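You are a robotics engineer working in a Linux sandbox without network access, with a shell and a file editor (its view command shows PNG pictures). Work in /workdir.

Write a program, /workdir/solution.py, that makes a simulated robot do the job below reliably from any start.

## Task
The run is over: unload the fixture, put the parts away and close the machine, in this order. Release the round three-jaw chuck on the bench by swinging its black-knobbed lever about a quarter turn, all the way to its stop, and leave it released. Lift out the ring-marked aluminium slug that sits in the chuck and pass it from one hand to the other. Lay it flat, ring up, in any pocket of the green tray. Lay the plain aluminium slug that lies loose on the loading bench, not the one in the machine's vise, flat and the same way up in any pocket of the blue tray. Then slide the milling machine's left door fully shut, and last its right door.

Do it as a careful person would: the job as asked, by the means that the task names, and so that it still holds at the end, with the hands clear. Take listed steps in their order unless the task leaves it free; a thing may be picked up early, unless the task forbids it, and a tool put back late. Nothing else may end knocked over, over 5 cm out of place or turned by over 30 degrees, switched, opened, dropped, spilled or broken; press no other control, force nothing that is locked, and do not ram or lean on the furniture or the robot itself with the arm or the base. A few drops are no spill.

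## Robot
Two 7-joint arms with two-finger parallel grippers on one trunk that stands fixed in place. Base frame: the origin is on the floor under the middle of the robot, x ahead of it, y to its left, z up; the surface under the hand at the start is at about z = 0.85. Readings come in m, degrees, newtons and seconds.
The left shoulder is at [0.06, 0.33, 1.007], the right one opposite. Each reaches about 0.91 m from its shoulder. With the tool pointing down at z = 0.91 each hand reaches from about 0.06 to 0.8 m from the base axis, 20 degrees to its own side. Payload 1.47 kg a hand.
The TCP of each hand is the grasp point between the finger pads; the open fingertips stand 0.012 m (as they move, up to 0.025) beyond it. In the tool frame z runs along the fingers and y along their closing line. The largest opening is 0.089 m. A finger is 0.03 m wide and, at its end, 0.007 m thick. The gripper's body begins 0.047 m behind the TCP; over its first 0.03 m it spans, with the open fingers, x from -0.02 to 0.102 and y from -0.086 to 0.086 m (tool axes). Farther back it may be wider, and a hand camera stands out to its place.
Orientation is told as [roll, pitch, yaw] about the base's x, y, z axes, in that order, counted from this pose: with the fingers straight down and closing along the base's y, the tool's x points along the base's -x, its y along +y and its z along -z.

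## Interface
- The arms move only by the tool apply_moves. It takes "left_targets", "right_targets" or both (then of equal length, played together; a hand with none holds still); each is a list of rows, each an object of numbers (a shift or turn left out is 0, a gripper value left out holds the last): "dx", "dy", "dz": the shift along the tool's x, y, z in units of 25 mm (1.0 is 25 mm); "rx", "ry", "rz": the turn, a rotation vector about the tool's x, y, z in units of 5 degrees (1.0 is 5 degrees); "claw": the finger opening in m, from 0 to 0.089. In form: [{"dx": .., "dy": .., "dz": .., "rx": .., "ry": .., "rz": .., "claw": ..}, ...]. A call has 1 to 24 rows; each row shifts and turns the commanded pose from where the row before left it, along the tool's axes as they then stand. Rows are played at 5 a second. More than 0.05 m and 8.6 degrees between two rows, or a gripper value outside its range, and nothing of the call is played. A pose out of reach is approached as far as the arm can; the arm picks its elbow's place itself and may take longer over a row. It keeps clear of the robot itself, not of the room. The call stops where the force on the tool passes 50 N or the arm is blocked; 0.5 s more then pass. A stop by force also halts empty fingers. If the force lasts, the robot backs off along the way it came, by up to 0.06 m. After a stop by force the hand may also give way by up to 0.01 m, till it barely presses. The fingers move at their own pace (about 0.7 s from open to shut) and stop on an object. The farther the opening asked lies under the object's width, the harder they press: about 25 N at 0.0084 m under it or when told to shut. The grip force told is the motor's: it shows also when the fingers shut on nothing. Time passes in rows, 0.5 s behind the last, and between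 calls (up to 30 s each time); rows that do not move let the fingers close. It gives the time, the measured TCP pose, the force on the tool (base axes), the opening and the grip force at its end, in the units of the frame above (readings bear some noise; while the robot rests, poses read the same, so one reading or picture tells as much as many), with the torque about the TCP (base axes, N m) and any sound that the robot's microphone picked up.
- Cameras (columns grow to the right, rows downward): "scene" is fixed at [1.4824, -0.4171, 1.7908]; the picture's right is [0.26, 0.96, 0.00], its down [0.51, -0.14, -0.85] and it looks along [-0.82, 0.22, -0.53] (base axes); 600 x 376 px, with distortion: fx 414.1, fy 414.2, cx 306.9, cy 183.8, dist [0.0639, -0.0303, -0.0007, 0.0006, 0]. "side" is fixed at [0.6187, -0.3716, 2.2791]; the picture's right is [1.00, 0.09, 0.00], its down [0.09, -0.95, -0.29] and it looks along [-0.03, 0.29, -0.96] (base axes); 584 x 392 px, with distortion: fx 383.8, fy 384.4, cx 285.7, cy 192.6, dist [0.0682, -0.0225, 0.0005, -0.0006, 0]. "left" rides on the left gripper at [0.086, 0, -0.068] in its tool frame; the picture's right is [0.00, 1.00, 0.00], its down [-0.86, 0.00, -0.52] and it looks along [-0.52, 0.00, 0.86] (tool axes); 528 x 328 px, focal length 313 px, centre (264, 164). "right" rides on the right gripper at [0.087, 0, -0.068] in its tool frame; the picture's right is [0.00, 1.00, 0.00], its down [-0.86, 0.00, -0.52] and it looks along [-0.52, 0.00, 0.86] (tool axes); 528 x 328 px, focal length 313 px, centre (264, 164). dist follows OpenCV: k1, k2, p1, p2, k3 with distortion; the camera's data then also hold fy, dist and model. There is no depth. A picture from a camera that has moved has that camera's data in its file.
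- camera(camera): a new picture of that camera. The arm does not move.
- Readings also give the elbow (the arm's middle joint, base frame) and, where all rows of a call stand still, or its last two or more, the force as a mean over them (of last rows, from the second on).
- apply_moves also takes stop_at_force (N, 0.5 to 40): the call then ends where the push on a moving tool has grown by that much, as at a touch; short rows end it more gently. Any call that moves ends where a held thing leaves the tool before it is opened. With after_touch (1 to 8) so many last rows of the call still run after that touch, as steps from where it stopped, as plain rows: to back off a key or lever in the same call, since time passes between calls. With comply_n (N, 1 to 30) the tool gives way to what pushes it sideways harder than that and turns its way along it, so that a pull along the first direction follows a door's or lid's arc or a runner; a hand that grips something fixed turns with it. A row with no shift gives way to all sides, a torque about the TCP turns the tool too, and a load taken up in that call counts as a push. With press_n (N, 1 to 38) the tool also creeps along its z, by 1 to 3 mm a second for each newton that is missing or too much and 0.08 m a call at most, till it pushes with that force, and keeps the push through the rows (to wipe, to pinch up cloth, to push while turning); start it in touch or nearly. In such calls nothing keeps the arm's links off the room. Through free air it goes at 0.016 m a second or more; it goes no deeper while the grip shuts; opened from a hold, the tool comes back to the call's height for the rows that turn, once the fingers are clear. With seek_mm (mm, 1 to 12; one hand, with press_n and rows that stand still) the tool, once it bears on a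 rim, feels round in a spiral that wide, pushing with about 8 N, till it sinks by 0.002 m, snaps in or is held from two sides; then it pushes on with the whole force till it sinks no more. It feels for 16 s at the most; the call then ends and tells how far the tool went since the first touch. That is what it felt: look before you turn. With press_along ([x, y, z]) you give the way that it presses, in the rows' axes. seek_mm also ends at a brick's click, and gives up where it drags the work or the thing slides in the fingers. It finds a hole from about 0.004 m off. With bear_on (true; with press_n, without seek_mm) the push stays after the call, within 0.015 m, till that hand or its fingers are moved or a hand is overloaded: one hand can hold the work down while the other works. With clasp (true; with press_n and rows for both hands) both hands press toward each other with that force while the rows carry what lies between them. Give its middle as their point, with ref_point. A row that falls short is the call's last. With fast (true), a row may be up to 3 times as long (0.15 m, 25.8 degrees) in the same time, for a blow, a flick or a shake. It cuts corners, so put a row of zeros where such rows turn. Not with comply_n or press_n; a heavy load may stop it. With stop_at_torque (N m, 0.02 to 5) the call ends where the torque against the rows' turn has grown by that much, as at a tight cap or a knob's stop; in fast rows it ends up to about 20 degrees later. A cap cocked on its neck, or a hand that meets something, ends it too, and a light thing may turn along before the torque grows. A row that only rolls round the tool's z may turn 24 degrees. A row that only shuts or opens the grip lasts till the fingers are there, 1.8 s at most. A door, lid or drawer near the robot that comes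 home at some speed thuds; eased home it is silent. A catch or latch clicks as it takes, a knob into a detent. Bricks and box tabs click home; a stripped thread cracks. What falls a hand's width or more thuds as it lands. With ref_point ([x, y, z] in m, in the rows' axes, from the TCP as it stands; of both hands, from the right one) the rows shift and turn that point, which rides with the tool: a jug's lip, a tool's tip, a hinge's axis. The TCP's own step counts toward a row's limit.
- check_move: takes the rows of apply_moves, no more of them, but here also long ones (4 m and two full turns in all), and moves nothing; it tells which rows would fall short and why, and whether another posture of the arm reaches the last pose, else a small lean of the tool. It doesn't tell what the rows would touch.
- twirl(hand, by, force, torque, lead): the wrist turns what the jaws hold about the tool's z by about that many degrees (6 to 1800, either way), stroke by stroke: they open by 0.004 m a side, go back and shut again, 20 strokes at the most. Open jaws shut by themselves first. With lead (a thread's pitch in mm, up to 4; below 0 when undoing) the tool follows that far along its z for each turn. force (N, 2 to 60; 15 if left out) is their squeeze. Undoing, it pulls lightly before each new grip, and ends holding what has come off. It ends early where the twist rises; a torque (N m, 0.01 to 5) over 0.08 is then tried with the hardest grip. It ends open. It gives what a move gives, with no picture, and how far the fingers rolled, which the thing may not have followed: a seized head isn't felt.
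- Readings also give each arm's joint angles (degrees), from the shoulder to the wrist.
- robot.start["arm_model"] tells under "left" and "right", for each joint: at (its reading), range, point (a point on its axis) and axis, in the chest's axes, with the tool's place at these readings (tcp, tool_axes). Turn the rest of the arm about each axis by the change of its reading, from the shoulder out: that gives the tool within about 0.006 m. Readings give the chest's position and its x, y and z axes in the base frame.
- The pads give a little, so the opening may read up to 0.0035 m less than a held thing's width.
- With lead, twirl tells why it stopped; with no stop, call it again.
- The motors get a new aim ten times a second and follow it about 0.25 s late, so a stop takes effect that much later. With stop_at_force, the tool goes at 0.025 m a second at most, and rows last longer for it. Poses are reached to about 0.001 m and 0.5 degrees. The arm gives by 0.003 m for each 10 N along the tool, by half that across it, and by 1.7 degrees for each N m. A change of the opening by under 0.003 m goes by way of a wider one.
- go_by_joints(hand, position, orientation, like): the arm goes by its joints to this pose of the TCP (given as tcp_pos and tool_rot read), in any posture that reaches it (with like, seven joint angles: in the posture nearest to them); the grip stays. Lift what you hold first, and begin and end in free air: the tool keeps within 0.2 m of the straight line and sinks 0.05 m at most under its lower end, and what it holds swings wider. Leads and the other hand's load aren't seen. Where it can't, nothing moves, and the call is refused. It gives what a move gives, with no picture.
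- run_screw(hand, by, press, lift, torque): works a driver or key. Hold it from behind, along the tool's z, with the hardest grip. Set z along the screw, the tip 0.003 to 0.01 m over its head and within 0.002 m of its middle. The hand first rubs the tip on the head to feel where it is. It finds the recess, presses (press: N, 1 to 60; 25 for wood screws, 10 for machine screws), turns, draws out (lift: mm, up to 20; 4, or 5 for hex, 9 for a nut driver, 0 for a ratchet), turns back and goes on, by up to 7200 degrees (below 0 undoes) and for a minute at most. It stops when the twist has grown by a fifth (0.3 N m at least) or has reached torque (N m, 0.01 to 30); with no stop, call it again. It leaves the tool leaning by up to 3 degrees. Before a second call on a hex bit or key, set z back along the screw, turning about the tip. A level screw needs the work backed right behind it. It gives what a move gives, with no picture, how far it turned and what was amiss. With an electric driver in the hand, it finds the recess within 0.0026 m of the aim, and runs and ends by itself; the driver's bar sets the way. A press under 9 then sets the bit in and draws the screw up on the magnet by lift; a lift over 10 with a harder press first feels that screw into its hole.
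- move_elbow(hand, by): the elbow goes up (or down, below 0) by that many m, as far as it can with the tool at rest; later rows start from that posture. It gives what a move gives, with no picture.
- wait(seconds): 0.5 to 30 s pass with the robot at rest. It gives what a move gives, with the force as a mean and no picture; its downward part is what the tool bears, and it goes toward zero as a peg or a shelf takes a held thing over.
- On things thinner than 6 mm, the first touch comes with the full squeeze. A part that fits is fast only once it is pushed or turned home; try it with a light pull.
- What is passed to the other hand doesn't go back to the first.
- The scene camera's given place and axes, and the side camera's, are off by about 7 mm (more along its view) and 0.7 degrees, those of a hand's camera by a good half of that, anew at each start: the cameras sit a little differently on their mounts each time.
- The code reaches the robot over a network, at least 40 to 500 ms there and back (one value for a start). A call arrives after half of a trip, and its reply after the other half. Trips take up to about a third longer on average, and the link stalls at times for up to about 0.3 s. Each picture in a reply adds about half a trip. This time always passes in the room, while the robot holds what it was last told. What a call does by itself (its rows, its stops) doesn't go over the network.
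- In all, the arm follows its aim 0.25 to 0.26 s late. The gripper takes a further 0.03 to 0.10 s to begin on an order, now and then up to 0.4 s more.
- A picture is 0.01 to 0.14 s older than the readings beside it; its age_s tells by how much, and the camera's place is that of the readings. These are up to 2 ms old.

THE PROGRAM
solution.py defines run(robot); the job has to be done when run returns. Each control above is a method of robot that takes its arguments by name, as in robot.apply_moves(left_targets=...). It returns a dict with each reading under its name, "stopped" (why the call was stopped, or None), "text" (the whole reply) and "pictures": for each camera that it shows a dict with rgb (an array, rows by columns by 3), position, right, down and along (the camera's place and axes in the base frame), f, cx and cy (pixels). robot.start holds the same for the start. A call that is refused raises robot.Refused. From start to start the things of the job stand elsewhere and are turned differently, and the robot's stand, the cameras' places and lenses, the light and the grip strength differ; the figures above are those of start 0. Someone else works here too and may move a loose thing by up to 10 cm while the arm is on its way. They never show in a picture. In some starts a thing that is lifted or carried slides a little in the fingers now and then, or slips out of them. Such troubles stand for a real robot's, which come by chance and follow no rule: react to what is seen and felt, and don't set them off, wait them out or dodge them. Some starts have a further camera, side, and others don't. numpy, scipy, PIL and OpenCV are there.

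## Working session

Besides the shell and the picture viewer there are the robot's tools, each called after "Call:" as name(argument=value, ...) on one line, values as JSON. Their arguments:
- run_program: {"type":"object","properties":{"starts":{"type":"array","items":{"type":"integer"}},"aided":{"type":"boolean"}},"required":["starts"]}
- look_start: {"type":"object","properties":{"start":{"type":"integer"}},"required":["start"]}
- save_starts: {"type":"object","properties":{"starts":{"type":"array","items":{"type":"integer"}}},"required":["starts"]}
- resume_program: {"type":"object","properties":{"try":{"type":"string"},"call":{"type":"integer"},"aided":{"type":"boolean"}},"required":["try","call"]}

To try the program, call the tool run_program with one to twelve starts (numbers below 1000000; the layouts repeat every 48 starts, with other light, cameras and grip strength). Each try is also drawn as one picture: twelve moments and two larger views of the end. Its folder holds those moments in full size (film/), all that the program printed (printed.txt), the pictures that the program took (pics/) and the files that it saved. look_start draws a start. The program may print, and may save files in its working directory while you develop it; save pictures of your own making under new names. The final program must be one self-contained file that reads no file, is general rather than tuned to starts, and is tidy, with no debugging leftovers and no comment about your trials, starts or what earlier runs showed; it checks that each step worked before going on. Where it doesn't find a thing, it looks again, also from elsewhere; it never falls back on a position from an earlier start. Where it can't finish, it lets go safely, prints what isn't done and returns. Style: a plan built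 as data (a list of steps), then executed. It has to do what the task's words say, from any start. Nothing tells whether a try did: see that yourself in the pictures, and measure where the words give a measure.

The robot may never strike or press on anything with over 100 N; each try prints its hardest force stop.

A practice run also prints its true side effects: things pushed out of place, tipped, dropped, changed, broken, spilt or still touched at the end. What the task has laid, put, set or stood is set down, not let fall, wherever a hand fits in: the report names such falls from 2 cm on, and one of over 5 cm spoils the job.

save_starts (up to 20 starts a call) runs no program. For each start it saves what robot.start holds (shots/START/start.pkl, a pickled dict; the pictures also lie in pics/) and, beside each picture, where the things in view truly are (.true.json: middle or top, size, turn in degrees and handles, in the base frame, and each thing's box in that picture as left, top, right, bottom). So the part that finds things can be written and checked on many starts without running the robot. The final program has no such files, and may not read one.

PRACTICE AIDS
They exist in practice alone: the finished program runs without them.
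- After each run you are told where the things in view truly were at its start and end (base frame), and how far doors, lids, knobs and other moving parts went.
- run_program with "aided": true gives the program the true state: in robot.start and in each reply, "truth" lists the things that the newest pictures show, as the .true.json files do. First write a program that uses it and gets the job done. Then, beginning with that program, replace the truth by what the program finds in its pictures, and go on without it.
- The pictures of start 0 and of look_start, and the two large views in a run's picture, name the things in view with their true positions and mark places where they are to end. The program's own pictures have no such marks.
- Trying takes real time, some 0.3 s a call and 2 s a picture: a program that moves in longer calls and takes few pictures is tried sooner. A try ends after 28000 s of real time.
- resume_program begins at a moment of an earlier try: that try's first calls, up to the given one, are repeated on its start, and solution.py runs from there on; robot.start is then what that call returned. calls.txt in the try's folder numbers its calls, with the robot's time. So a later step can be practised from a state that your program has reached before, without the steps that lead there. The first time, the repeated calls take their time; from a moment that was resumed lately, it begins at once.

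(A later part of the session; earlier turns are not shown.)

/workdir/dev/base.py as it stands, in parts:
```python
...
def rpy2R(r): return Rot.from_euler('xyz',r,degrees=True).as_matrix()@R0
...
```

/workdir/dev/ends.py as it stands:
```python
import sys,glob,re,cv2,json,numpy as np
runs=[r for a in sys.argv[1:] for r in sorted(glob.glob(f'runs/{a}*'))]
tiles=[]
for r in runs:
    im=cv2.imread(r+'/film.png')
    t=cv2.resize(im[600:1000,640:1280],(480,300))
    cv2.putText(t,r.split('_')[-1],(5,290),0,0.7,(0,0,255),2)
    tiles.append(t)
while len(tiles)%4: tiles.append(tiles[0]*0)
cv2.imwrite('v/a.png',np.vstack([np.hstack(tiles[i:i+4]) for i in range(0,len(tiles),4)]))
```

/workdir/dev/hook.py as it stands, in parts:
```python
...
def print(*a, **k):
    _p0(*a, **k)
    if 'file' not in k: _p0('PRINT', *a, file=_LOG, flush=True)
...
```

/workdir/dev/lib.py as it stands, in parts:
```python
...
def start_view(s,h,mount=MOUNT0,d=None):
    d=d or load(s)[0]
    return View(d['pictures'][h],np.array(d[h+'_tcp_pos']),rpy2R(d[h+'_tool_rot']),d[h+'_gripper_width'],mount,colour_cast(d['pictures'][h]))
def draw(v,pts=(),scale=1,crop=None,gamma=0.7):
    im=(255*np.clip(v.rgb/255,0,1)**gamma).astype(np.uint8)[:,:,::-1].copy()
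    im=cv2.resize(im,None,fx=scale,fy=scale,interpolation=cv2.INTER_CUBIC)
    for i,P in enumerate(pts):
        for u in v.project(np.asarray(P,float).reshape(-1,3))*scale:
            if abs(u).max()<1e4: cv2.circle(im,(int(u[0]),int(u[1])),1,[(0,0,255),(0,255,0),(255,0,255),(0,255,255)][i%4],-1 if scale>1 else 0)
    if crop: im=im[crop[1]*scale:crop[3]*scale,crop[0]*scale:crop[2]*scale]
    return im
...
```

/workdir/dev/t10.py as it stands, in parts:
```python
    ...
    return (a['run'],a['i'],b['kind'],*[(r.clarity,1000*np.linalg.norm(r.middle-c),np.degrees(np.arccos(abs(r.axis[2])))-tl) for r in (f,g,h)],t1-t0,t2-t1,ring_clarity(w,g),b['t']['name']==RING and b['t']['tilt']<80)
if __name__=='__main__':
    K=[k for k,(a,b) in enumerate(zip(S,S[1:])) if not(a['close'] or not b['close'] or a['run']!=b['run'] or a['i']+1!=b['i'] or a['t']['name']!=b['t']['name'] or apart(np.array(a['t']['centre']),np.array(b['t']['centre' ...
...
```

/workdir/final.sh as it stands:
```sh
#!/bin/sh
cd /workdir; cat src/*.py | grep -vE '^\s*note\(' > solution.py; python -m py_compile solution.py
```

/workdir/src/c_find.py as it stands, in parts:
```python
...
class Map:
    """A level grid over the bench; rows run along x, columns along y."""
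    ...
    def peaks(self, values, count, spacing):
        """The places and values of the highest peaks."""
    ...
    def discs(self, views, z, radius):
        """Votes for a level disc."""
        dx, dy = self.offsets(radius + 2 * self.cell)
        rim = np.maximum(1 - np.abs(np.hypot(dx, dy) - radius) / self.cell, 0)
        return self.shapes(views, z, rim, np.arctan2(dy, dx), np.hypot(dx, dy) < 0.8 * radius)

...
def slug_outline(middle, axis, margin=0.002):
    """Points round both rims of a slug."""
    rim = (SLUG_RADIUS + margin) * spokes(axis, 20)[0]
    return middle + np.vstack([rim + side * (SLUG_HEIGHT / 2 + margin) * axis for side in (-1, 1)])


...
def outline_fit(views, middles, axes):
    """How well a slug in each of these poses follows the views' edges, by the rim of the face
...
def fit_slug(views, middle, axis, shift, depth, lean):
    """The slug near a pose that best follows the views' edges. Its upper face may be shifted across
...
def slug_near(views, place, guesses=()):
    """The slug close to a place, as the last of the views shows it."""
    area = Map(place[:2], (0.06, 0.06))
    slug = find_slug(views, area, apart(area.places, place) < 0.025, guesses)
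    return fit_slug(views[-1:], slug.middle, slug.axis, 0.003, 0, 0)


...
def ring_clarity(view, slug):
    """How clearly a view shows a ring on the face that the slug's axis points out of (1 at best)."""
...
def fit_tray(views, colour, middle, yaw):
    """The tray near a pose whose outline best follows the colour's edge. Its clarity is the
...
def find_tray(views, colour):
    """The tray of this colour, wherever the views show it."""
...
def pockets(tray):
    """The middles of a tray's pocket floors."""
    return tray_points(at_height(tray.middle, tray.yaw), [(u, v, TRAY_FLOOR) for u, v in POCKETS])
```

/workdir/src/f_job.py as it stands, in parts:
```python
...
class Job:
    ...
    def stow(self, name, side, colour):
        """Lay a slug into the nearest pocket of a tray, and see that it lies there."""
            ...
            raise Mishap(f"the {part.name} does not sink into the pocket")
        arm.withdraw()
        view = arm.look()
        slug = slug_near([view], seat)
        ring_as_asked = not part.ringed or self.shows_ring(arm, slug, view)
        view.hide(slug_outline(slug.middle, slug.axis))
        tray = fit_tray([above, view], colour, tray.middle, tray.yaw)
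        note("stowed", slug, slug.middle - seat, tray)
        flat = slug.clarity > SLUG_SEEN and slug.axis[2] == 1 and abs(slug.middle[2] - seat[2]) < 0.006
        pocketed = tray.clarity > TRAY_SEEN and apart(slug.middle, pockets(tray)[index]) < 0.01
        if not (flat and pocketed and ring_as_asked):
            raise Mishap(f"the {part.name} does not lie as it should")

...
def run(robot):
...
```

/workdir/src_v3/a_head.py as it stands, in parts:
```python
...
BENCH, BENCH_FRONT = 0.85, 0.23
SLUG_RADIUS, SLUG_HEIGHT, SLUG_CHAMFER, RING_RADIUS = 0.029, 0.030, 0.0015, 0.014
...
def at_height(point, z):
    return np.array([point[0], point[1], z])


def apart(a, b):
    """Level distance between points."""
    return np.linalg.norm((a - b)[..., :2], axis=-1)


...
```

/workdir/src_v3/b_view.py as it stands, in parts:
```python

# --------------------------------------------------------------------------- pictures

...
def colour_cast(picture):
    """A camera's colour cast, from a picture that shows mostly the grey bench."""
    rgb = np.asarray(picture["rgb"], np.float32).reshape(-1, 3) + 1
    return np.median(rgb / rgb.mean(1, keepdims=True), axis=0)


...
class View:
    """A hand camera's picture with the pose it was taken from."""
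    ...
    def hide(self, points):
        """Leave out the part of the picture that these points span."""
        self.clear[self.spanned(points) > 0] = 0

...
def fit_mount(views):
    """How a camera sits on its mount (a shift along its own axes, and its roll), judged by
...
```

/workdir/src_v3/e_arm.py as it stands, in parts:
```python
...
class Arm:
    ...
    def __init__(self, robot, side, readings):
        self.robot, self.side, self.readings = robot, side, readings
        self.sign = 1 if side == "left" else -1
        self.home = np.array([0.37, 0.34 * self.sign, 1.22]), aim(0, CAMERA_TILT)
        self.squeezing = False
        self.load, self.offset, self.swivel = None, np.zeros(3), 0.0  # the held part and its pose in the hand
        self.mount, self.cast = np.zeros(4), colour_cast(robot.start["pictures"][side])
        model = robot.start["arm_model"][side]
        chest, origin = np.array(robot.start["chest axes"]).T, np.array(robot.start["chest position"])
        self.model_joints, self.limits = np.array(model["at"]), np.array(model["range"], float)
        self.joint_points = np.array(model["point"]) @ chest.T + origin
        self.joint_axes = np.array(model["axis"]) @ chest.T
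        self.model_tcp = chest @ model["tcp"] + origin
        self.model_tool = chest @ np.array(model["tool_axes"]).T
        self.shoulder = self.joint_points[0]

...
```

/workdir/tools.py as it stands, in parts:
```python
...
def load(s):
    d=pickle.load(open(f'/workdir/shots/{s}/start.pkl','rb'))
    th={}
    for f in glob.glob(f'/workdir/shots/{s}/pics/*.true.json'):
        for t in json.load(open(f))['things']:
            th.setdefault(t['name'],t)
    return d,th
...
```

```bash
cd /workdir && cat > dev/replay.py <<'E'
from dev.lib import *
import os
def replay(run):
    s=int(run.split('start')[1]); st=pickle.load(open(f'shots/{s}/start.pkl','rb'))
    out={}
    for h in ('left','right'):
        p=st['pictures'][h]; A=np.array([p['right'],p['down'],p['along']]).T
        tool=rpy2R(st[h+'_tool_rot']); rel=A.T@tool; off=tool.T@(np.array(p['position'])-st[h+'_tcp_pos'])
        cast=colour_cast(p)
        def shot(i,opening=0.088,h=h,rel=rel,off=off):
            f=f'runs/{run}/pics/{i:03d}_{h}'; p=json.load(open(f+'.json')); p['rgb']=cv2.imread(f+'.png')[:,:,::-1]
            t=np.array([p['right'],p['down'],p['along']]).T@rel
            return p,np.array(p['position'])-t@off,t,opening
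        ids=[int(os.path.basename(f)[:3]) for f in sorted(glob.glob(f'runs/{run}/pics/*_{h}.png'))]
        mount=fit_mount([View(*shot(i),MOUNT0,cast) for i in ids[1:3]])
        out[h]=(lambda i,opening=0.088,shot=shot,mount=mount,cast=cast: View(*shot(i,opening),mount,cast)),ids
    return out
E
cat > dev/t30.py <<'E'
from dev.replay import *
np.set_printoptions(precision=4)
get,ids=replay('025_start9759')['left']
for ia,ih,iv in ((110,124,134),(157,171,180)):
    above=get(ia); tray=find_tray([above],'blue'); print('above',tray)
    k=int(np.argmin(apart(pockets(tray),np.array([.304,.143,0])))); seat=pockets(tray)[k]+SLUG_HEIGHT/2*Z
    v=get(iv,0.070); slug=slug_near([v],seat); print(slug,slug.middle-seat)
    v.hide(slug_outline(slug.middle,slug.axis)); t=fit_tray([above,v],'blue',tray.middle,tray.yaw); print(t,apart(slug.middle,pockets(t)[k]))
E
sleep 5; python -m dev.t30
```

```text
above Tray(middle=array([0.3374, 0.0679, 0.    ]), yaw=np.float64(86.25), clarity=np.float32(1.0))
Slug(middle=array([0.3085, 0.1402, 0.8769]), axis=array([0., 0., 1.]), clarity=np.float64(0.7876193143428731), merit=np.float64(0.8826787972302336)) [ 0.0035 -0.0039  0.0069]
Tray(middle=array([0.3371, 0.0676, 0.    ]), yaw=np.float64(86.13), clarity=np.float32(1.0)) 0.005175321240972642
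above Tray(middle=array([0.3364, 0.0678, 0.    ]), yaw=np.float64(86.63), clarity=np.float32(0.912))
Slug(middle=array([0.3036, 0.1445, 0.8698]), axis=array([0., 0., 1.]), clarity=np.float64(0.8369879033792275), merit=np.float64(1.0012321855900905)) [ 0.0001  0.0007 -0.0002]
Tray(middle=array([0.3361, 0.0674, 0.    ]), yaw=np.float64(86.63), clarity=np.float32(1.0)) 0.001149902484594229
```

Call:
save_starts(starts=[80,82,83,87,88,89,90,91,93,94,95,1001,4800,4849,4898,4947,4996,5045])

```text
shots/80: start.pkl, pics/000_scene.true.json, pics/000_right.true.json, pics/000_left.true.json, pics/000_side.true.json
shots/82: start.pkl, pics/000_scene.true.json, pics/000_right.true.json, pics/000_left.true.json, pics/000_side.true.json
shots/83: start.pkl, pics/000_scene.true.json, pics/000_right.true.json, pics/000_left.true.json, pics/000_side.true.json
shots/87: start.pkl, pics/000_scene.true.json, pics/000_right.true.json, pics/000_left.true.json, pics/000_side.true.json
shots/88: start.pkl, pics/000_scene.true.json, pics/000_right.true.json, pics/000_left.true.json, pics/000_side.true.json
shots/89: start.pkl, pics/000_scene.true.json, pics/000_right.true.json, pics/000_left.true.json, pics/000_side.true.json
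shots/90: start.pkl, pics/000_scene.true.json, pics/000_right.true.json, pics/000_left.true.json, pics/000_side.true.json
shots/91: start.pkl, pics/000_scene.true.json, pics/000_right.true.json, pics/000_left.true.json, pics/000_side.true.json
shots/93: start.pkl, pics/000_scene.true.json, pics/000_right.true.json, pics/000_left.true.json, pics/000_side.true.json
shots/94: start.pkl, pics/000_scene.true.json, pics/000_right.true.json, pics/000_left.true.json, pics/000_side.true.json
shots/95: start.pkl, pics/000_scene.true.json, pics/000_right.true.json, pics/000_left.true.json, pics/000_side.true.json
shots/1001: start.pkl, pics/000_scene.true.json, pics/000_right.true.json, pics/000_left.true.json, pics/000_side.true.json
shots/4800: start.pkl, pics/000_scene.true.json, pics/000_right.true.json, pics/000_left.true.json, pics/000_side.true.json
shots/4849: start.pkl, pics/000_scene.true.json, pics/000_right.true.json, pics/000_left.true.json, pics/000_side.true.json
shots/4898: start.pkl, pics/000_scene.true.json, pics/000_right.true.json, pics/000_left.true.json, pics/000_side.true.json
shots/4947: start.pkl, pics/000_scene.true.json, pics/000_right.true.json, pics/000_left.true.json, pics/000_side.true.json
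shots/4996: start.pkl, pics/000_scene.true.json, pics/000_right.true.json, pics/000_left.true.json, pics/000_side.true.json
shots/5045: start.pkl, pics/000_scene.true.json, pics/000_right.true.json, pics/000_left.true.json, pics/000_side.true.json
```

Call:
save_starts(starts=[5094,5143,5192,5241,5290,5339,9612,9661,9710,9808,9857,9906,9955,10004,10053,10102,10151])

```text
shots/5094: start.pkl, pics/000_scene.true.json, pics/000_right.true.json, pics/000_left.true.json, pics/000_side.true.json
shots/5143: start.pkl, pics/000_scene.true.json, pics/000_right.true.json, pics/000_left.true.json, pics/000_side.true.json
shots/5192: start.pkl, pics/000_scene.true.json, pics/000_right.true.json, pics/000_left.true.json, pics/000_side.true.json
shots/5241: start.pkl, pics/000_scene.true.json, pics/000_right.true.json, pics/000_left.true.json, pics/000_side.true.json
shots/5290: start.pkl, pics/000_scene.true.json, pics/000_right.true.json, pics/000_left.true.json, pics/000_side.true.json
shots/5339: start.pkl, pics/000_scene.true.json, pics/000_right.true.json, pics/000_left.true.json, pics/000_side.true.json
shots/9612: start.pkl, pics/000_scene.true.json, pics/000_right.true.json, pics/000_left.true.json, pics/000_side.true.json
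shots/9661: start.pkl, pics/000_scene.true.json, pics/000_right.true.json, pics/000_left.true.json, pics/000_side.true.json
shots/9710: start.pkl, pics/000_scene.true.json, pics/000_right.true.json, pics/000_left.true.json, pics/000_side.true.json
shots/9808: start.pkl, pics/000_scene.true.json, pics/000_right.true.json, pics/000_left.true.json, pics/000_side.true.json
shots/9857: start.pkl, pics/000_scene.true.json, pics/000_right.true.json, pics/000_left.true.json, pics/000_side.true.json
shots/9906: start.pkl, pics/000_scene.true.json, pics/000_right.true.json, pics/000_left.true.json, pics/000_side.true.json
shots/9955: start.pkl, pics/000_scene.true.json, pics/000_right.true.json, pics/000_left.true.json, pics/000_side.true.json
shots/10004: start.pkl, pics/000_scene.true.json, pics/000_right.true.json, pics/000_left.true.json, pics/000_side.true.json
shots/10053: start.pkl, pics/000_scene.true.json, pics/000_right.true.json, pics/000_left.true.json, pics/000_side.true.json
shots/10102: start.pkl, pics/000_scene.true.json, pics/000_right.true.json, pics/000_left.true.json, pics/000_side.true.json
shots/10151: start.pkl, pics/000_scene.true.json, pics/000_right.true.json, pics/000_left.true.json, pics/000_side.true.json
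```

```bash
cd /workdir && head -c 700 shots/9759/pics/000_scene.true.json; echo; cat > dev/t31.py <<'E'
from dev.replay import *
from multiprocessing import Pool
cv2.setNumThreads(1)
def one(run):
    R=replay(run); out=[]
    for h,colour in (('right','green'),('left','blue')):
        get,ids=R[h]
        meta={i:json.load(open(f'runs/{run}/pics/{i:03d}_{h}.json')) for i in ids}
        bench=[i for i in ids if meta[i]['along'][2]<-0.75]
        last=[i for i in bench if meta[i]['position'][2]<1.1][-1]
        v=get(last,0.070)
        for i in reversed([i for i in bench if i<last and meta[i]['position'][2]>1.15]):
            above=get(i); tray=find_tray([above],colour)
            if tray.clarity>0.8 and apart(tray.middle,above.origin)<0.07: break
        seat=min(pockets(tray),key=lambda p:apart(p,v.tcp))+SLUG_HEIGHT/2*Z
        slug=slug_near([v],seat); ring=ring_clarity(v,slug)
        v.hide(slug_outline(slug.middle,slug.axis)); t=fit_tray([above,v],colour,tray.middle,tray.yaw)
        out.append((run,h,last,slug.clarity,slug.axis[2],(slug.middle-seat)[2]*1000,apart(pockets(t),slug.middle).min()*1000,t.clarity,ring,bench[-1]!=last))
    return out
if __name__=='__main__':
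    runs=[os.path.basename(r) for p in sys.argv[1:] for r in sorted(glob.glob(f'runs/{p}*'))]
    with Pool(2) as p: res=sum(p.map(one,runs),[])
    pickle.dump(res,open('v/stow.pkl','wb'))
    A=np.array([r[3:] for r in res],float)
    for n,c in zip('clarity axis dz lateral tray'.split(),A.T): print(n,np.percentile(c,[0,5,25,50,75,95,100]))
    print('ring right',np.sort(A[0::2,5])[:8],'left',np.sort(A[1::2,5])[-4:])
    for r in res:
        if r[3]<0.7 or r[4]<1 or abs(r[5])>4 or r[6]>5 or r[7]<0.87 or r[9]: print(r[:3],np.array(r[3:],float))
E
OMP_NUM_THREADS=1 python -m dev.t31 022 023 024 025
```

```text
{"time_s": 0.0, "things": [{"name": "chuck lever", "centre": [0.539, 0.301, 0.896], "handles": [[0.532, 0.297, 0.903]], "moves": "turns", "axis": [0.0, 0.0, 1.0], "pivot": [0.64, 0.36, 0.85], "now": 90.3, "shut_open": [0.0, 100.0], "box": [430, 236, 489, 287]}, {"name": "ring-marked aluminium slug", "centre": [0.64, 0.36, 0.918], "size": [0.058, 0.058, 0.03], "yaw": -90.0, "tilt": 0, "foot_top_z": [0.903, 0.933], "box": [457, 248, 479, 268]}, {"name": "done tray", "top": [0.318, -0.346, 0.855], "size": [0.218, 0.145], "yaw": -52.0}, {"name": "round aluminium slug", "centre": [0.3, 0.245, 0.865], "size": [0.058, 0.058, 0.03], "yaw": 62.0, "tilt": 0, "foot_top_z": [0.85, 0.88], "box": [389, 20
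clarity [0.76 0.8  0.85 0.88 0.9  0.92 0.94]
axis [1. 1. 1. 1. 1. 1. 1.]
dz [-2.02 -1.62 -1.16 -0.84 -0.44  0.24  0.37]
lateral [0.09 0.26 0.62 1.11 1.76 2.72 3.82]
tray [0.94 0.96 0.99 1.   1.   1.   1.  ]
ring right [0.79 0.85 0.85 0.86 0.86 0.87 0.87 0.87] left [0.28 0.29 0.3  0.4 ]
```

```bash
cd /workdir && cat > dev/t32.py <<'E'
from dev.replay import *
np.set_printoptions(precision=4)
get,ids=replay('025_start9759')['left']
above=get(110); tray=find_tray([above],'blue')
k=int(np.argmin(apart(pockets(tray),np.array([.304,.143,0])))); seat=pockets(tray)[k]+SLUG_HEIGHT/2*Z
v=get(134,0.070); a=slug_near([v],seat); b=fit_slug([v],seat,Z,0.007,0,0)
print(a,outline_fit([v],a.middle[None],Z)); print(b,b.middle-seat,outline_fit([v],b.middle[None],Z))
c=slug_near([get(142),v],seat); print('joint',c,c.middle-seat)
area=Map(seat[:2],(0.06,0.06)); w=apart(area.places,seat)<0.025
for top in (BENCH+SLUG_HEIGHT+0.003,BENCH+0.055):
    for p,val in area.peaks(area.discs([v],top,SLUG_RADIUS-0.001)*w,2,0.02):
        s=fit_slug([v],at_height(p,top-SLUG_HEIGHT/2),Z,0.004,0.009,0); print(top,p-seat,val,s.middle-seat,s.clarity,s.merit)
ims=[draw(v,[slug_outline(s.middle,s.axis,0)],3,(200,90,330,220)) for s in (a,b)]
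cv2.imwrite('v/a.png',np.hstack(ims))
E
python -m dev.t32
```

```text
Slug(middle=array([0.3085, 0.1402, 0.8769]), axis=array([0., 0., 1.]), clarity=np.float64(0.7876193143428731), merit=np.float64(0.8826787972302336)) [1.256]
Slug(middle=array([0.3048, 0.1438, 0.87  ]), axis=array([0., 0., 1.]), clarity=np.float64(0.7278759235814474), merit=np.float64(0.8444049660961763)) [-0.0002 -0.0003 -0.    ] [1.3458]
joint Slug(middle=array([0.3057, 0.143 , 0.872 ]), axis=array([0., 0., 1.]), clarity=np.float64(0.7010569202237674), merit=np.float64(0.8045173576209343)) [ 0.0007 -0.0011  0.002 ]
0.883 [-0.002 -0.002 -0.87 ] 0.91229564 [-0.001  -0.0004 -0.0007] 0.7162075943911242 0.8331258965735986
0.883 [-0.022 -0.01  -0.87 ] 0.31346196 [-0.0252 -0.0111 -0.0023] 0.36430607464178166 0.2349070070889749
0.905 [ 0.014 -0.008 -0.87 ] 0.5987875 [ 0.0037 -0.0036  0.0069] 0.7758007776803016 0.8581882994075385
0.905 [-0.006 -0.01  -0.87 ] 0.38346058 [-0.0023 -0.0153  0.0279] 0.43349348588618164 0.2888269888092775
```

View /workdir/v/a.png

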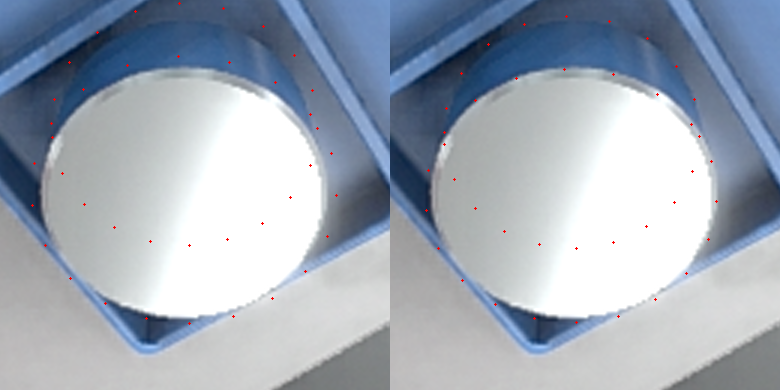

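```bash
cd /workdir && cp -r src src_v4 && python - <<'E'
from dev.ed import sub
sub('src/f_job.py', "abs(slug.middle[2] - seat[2]) < 0.006", "abs(slug.middle[2] - seat[2]) < 0.01")
E
./final.sh; diff solution.py runs/025_start9759/solution.py; grep -nE 'note\(|open\(|truth|pickle|imwrite' solution.py; awk 'length>120' solution.py | wc -l; md5sum solution.py; python dev/ends.py 025
```

```text
1176c1176
<         flat = slug.clarity > SLUG_SEEN and slug.axis[2] == 1 and abs(slug.middle[2] - seat[2]) < 0.01
---
>         flat = slug.clarity > SLUG_SEEN and slug.axis[2] == 1 and abs(slug.middle[2] - seat[2]) < 0.006
0
4c698fcfef234095e2fb87252f9f32bc  solution.py
```

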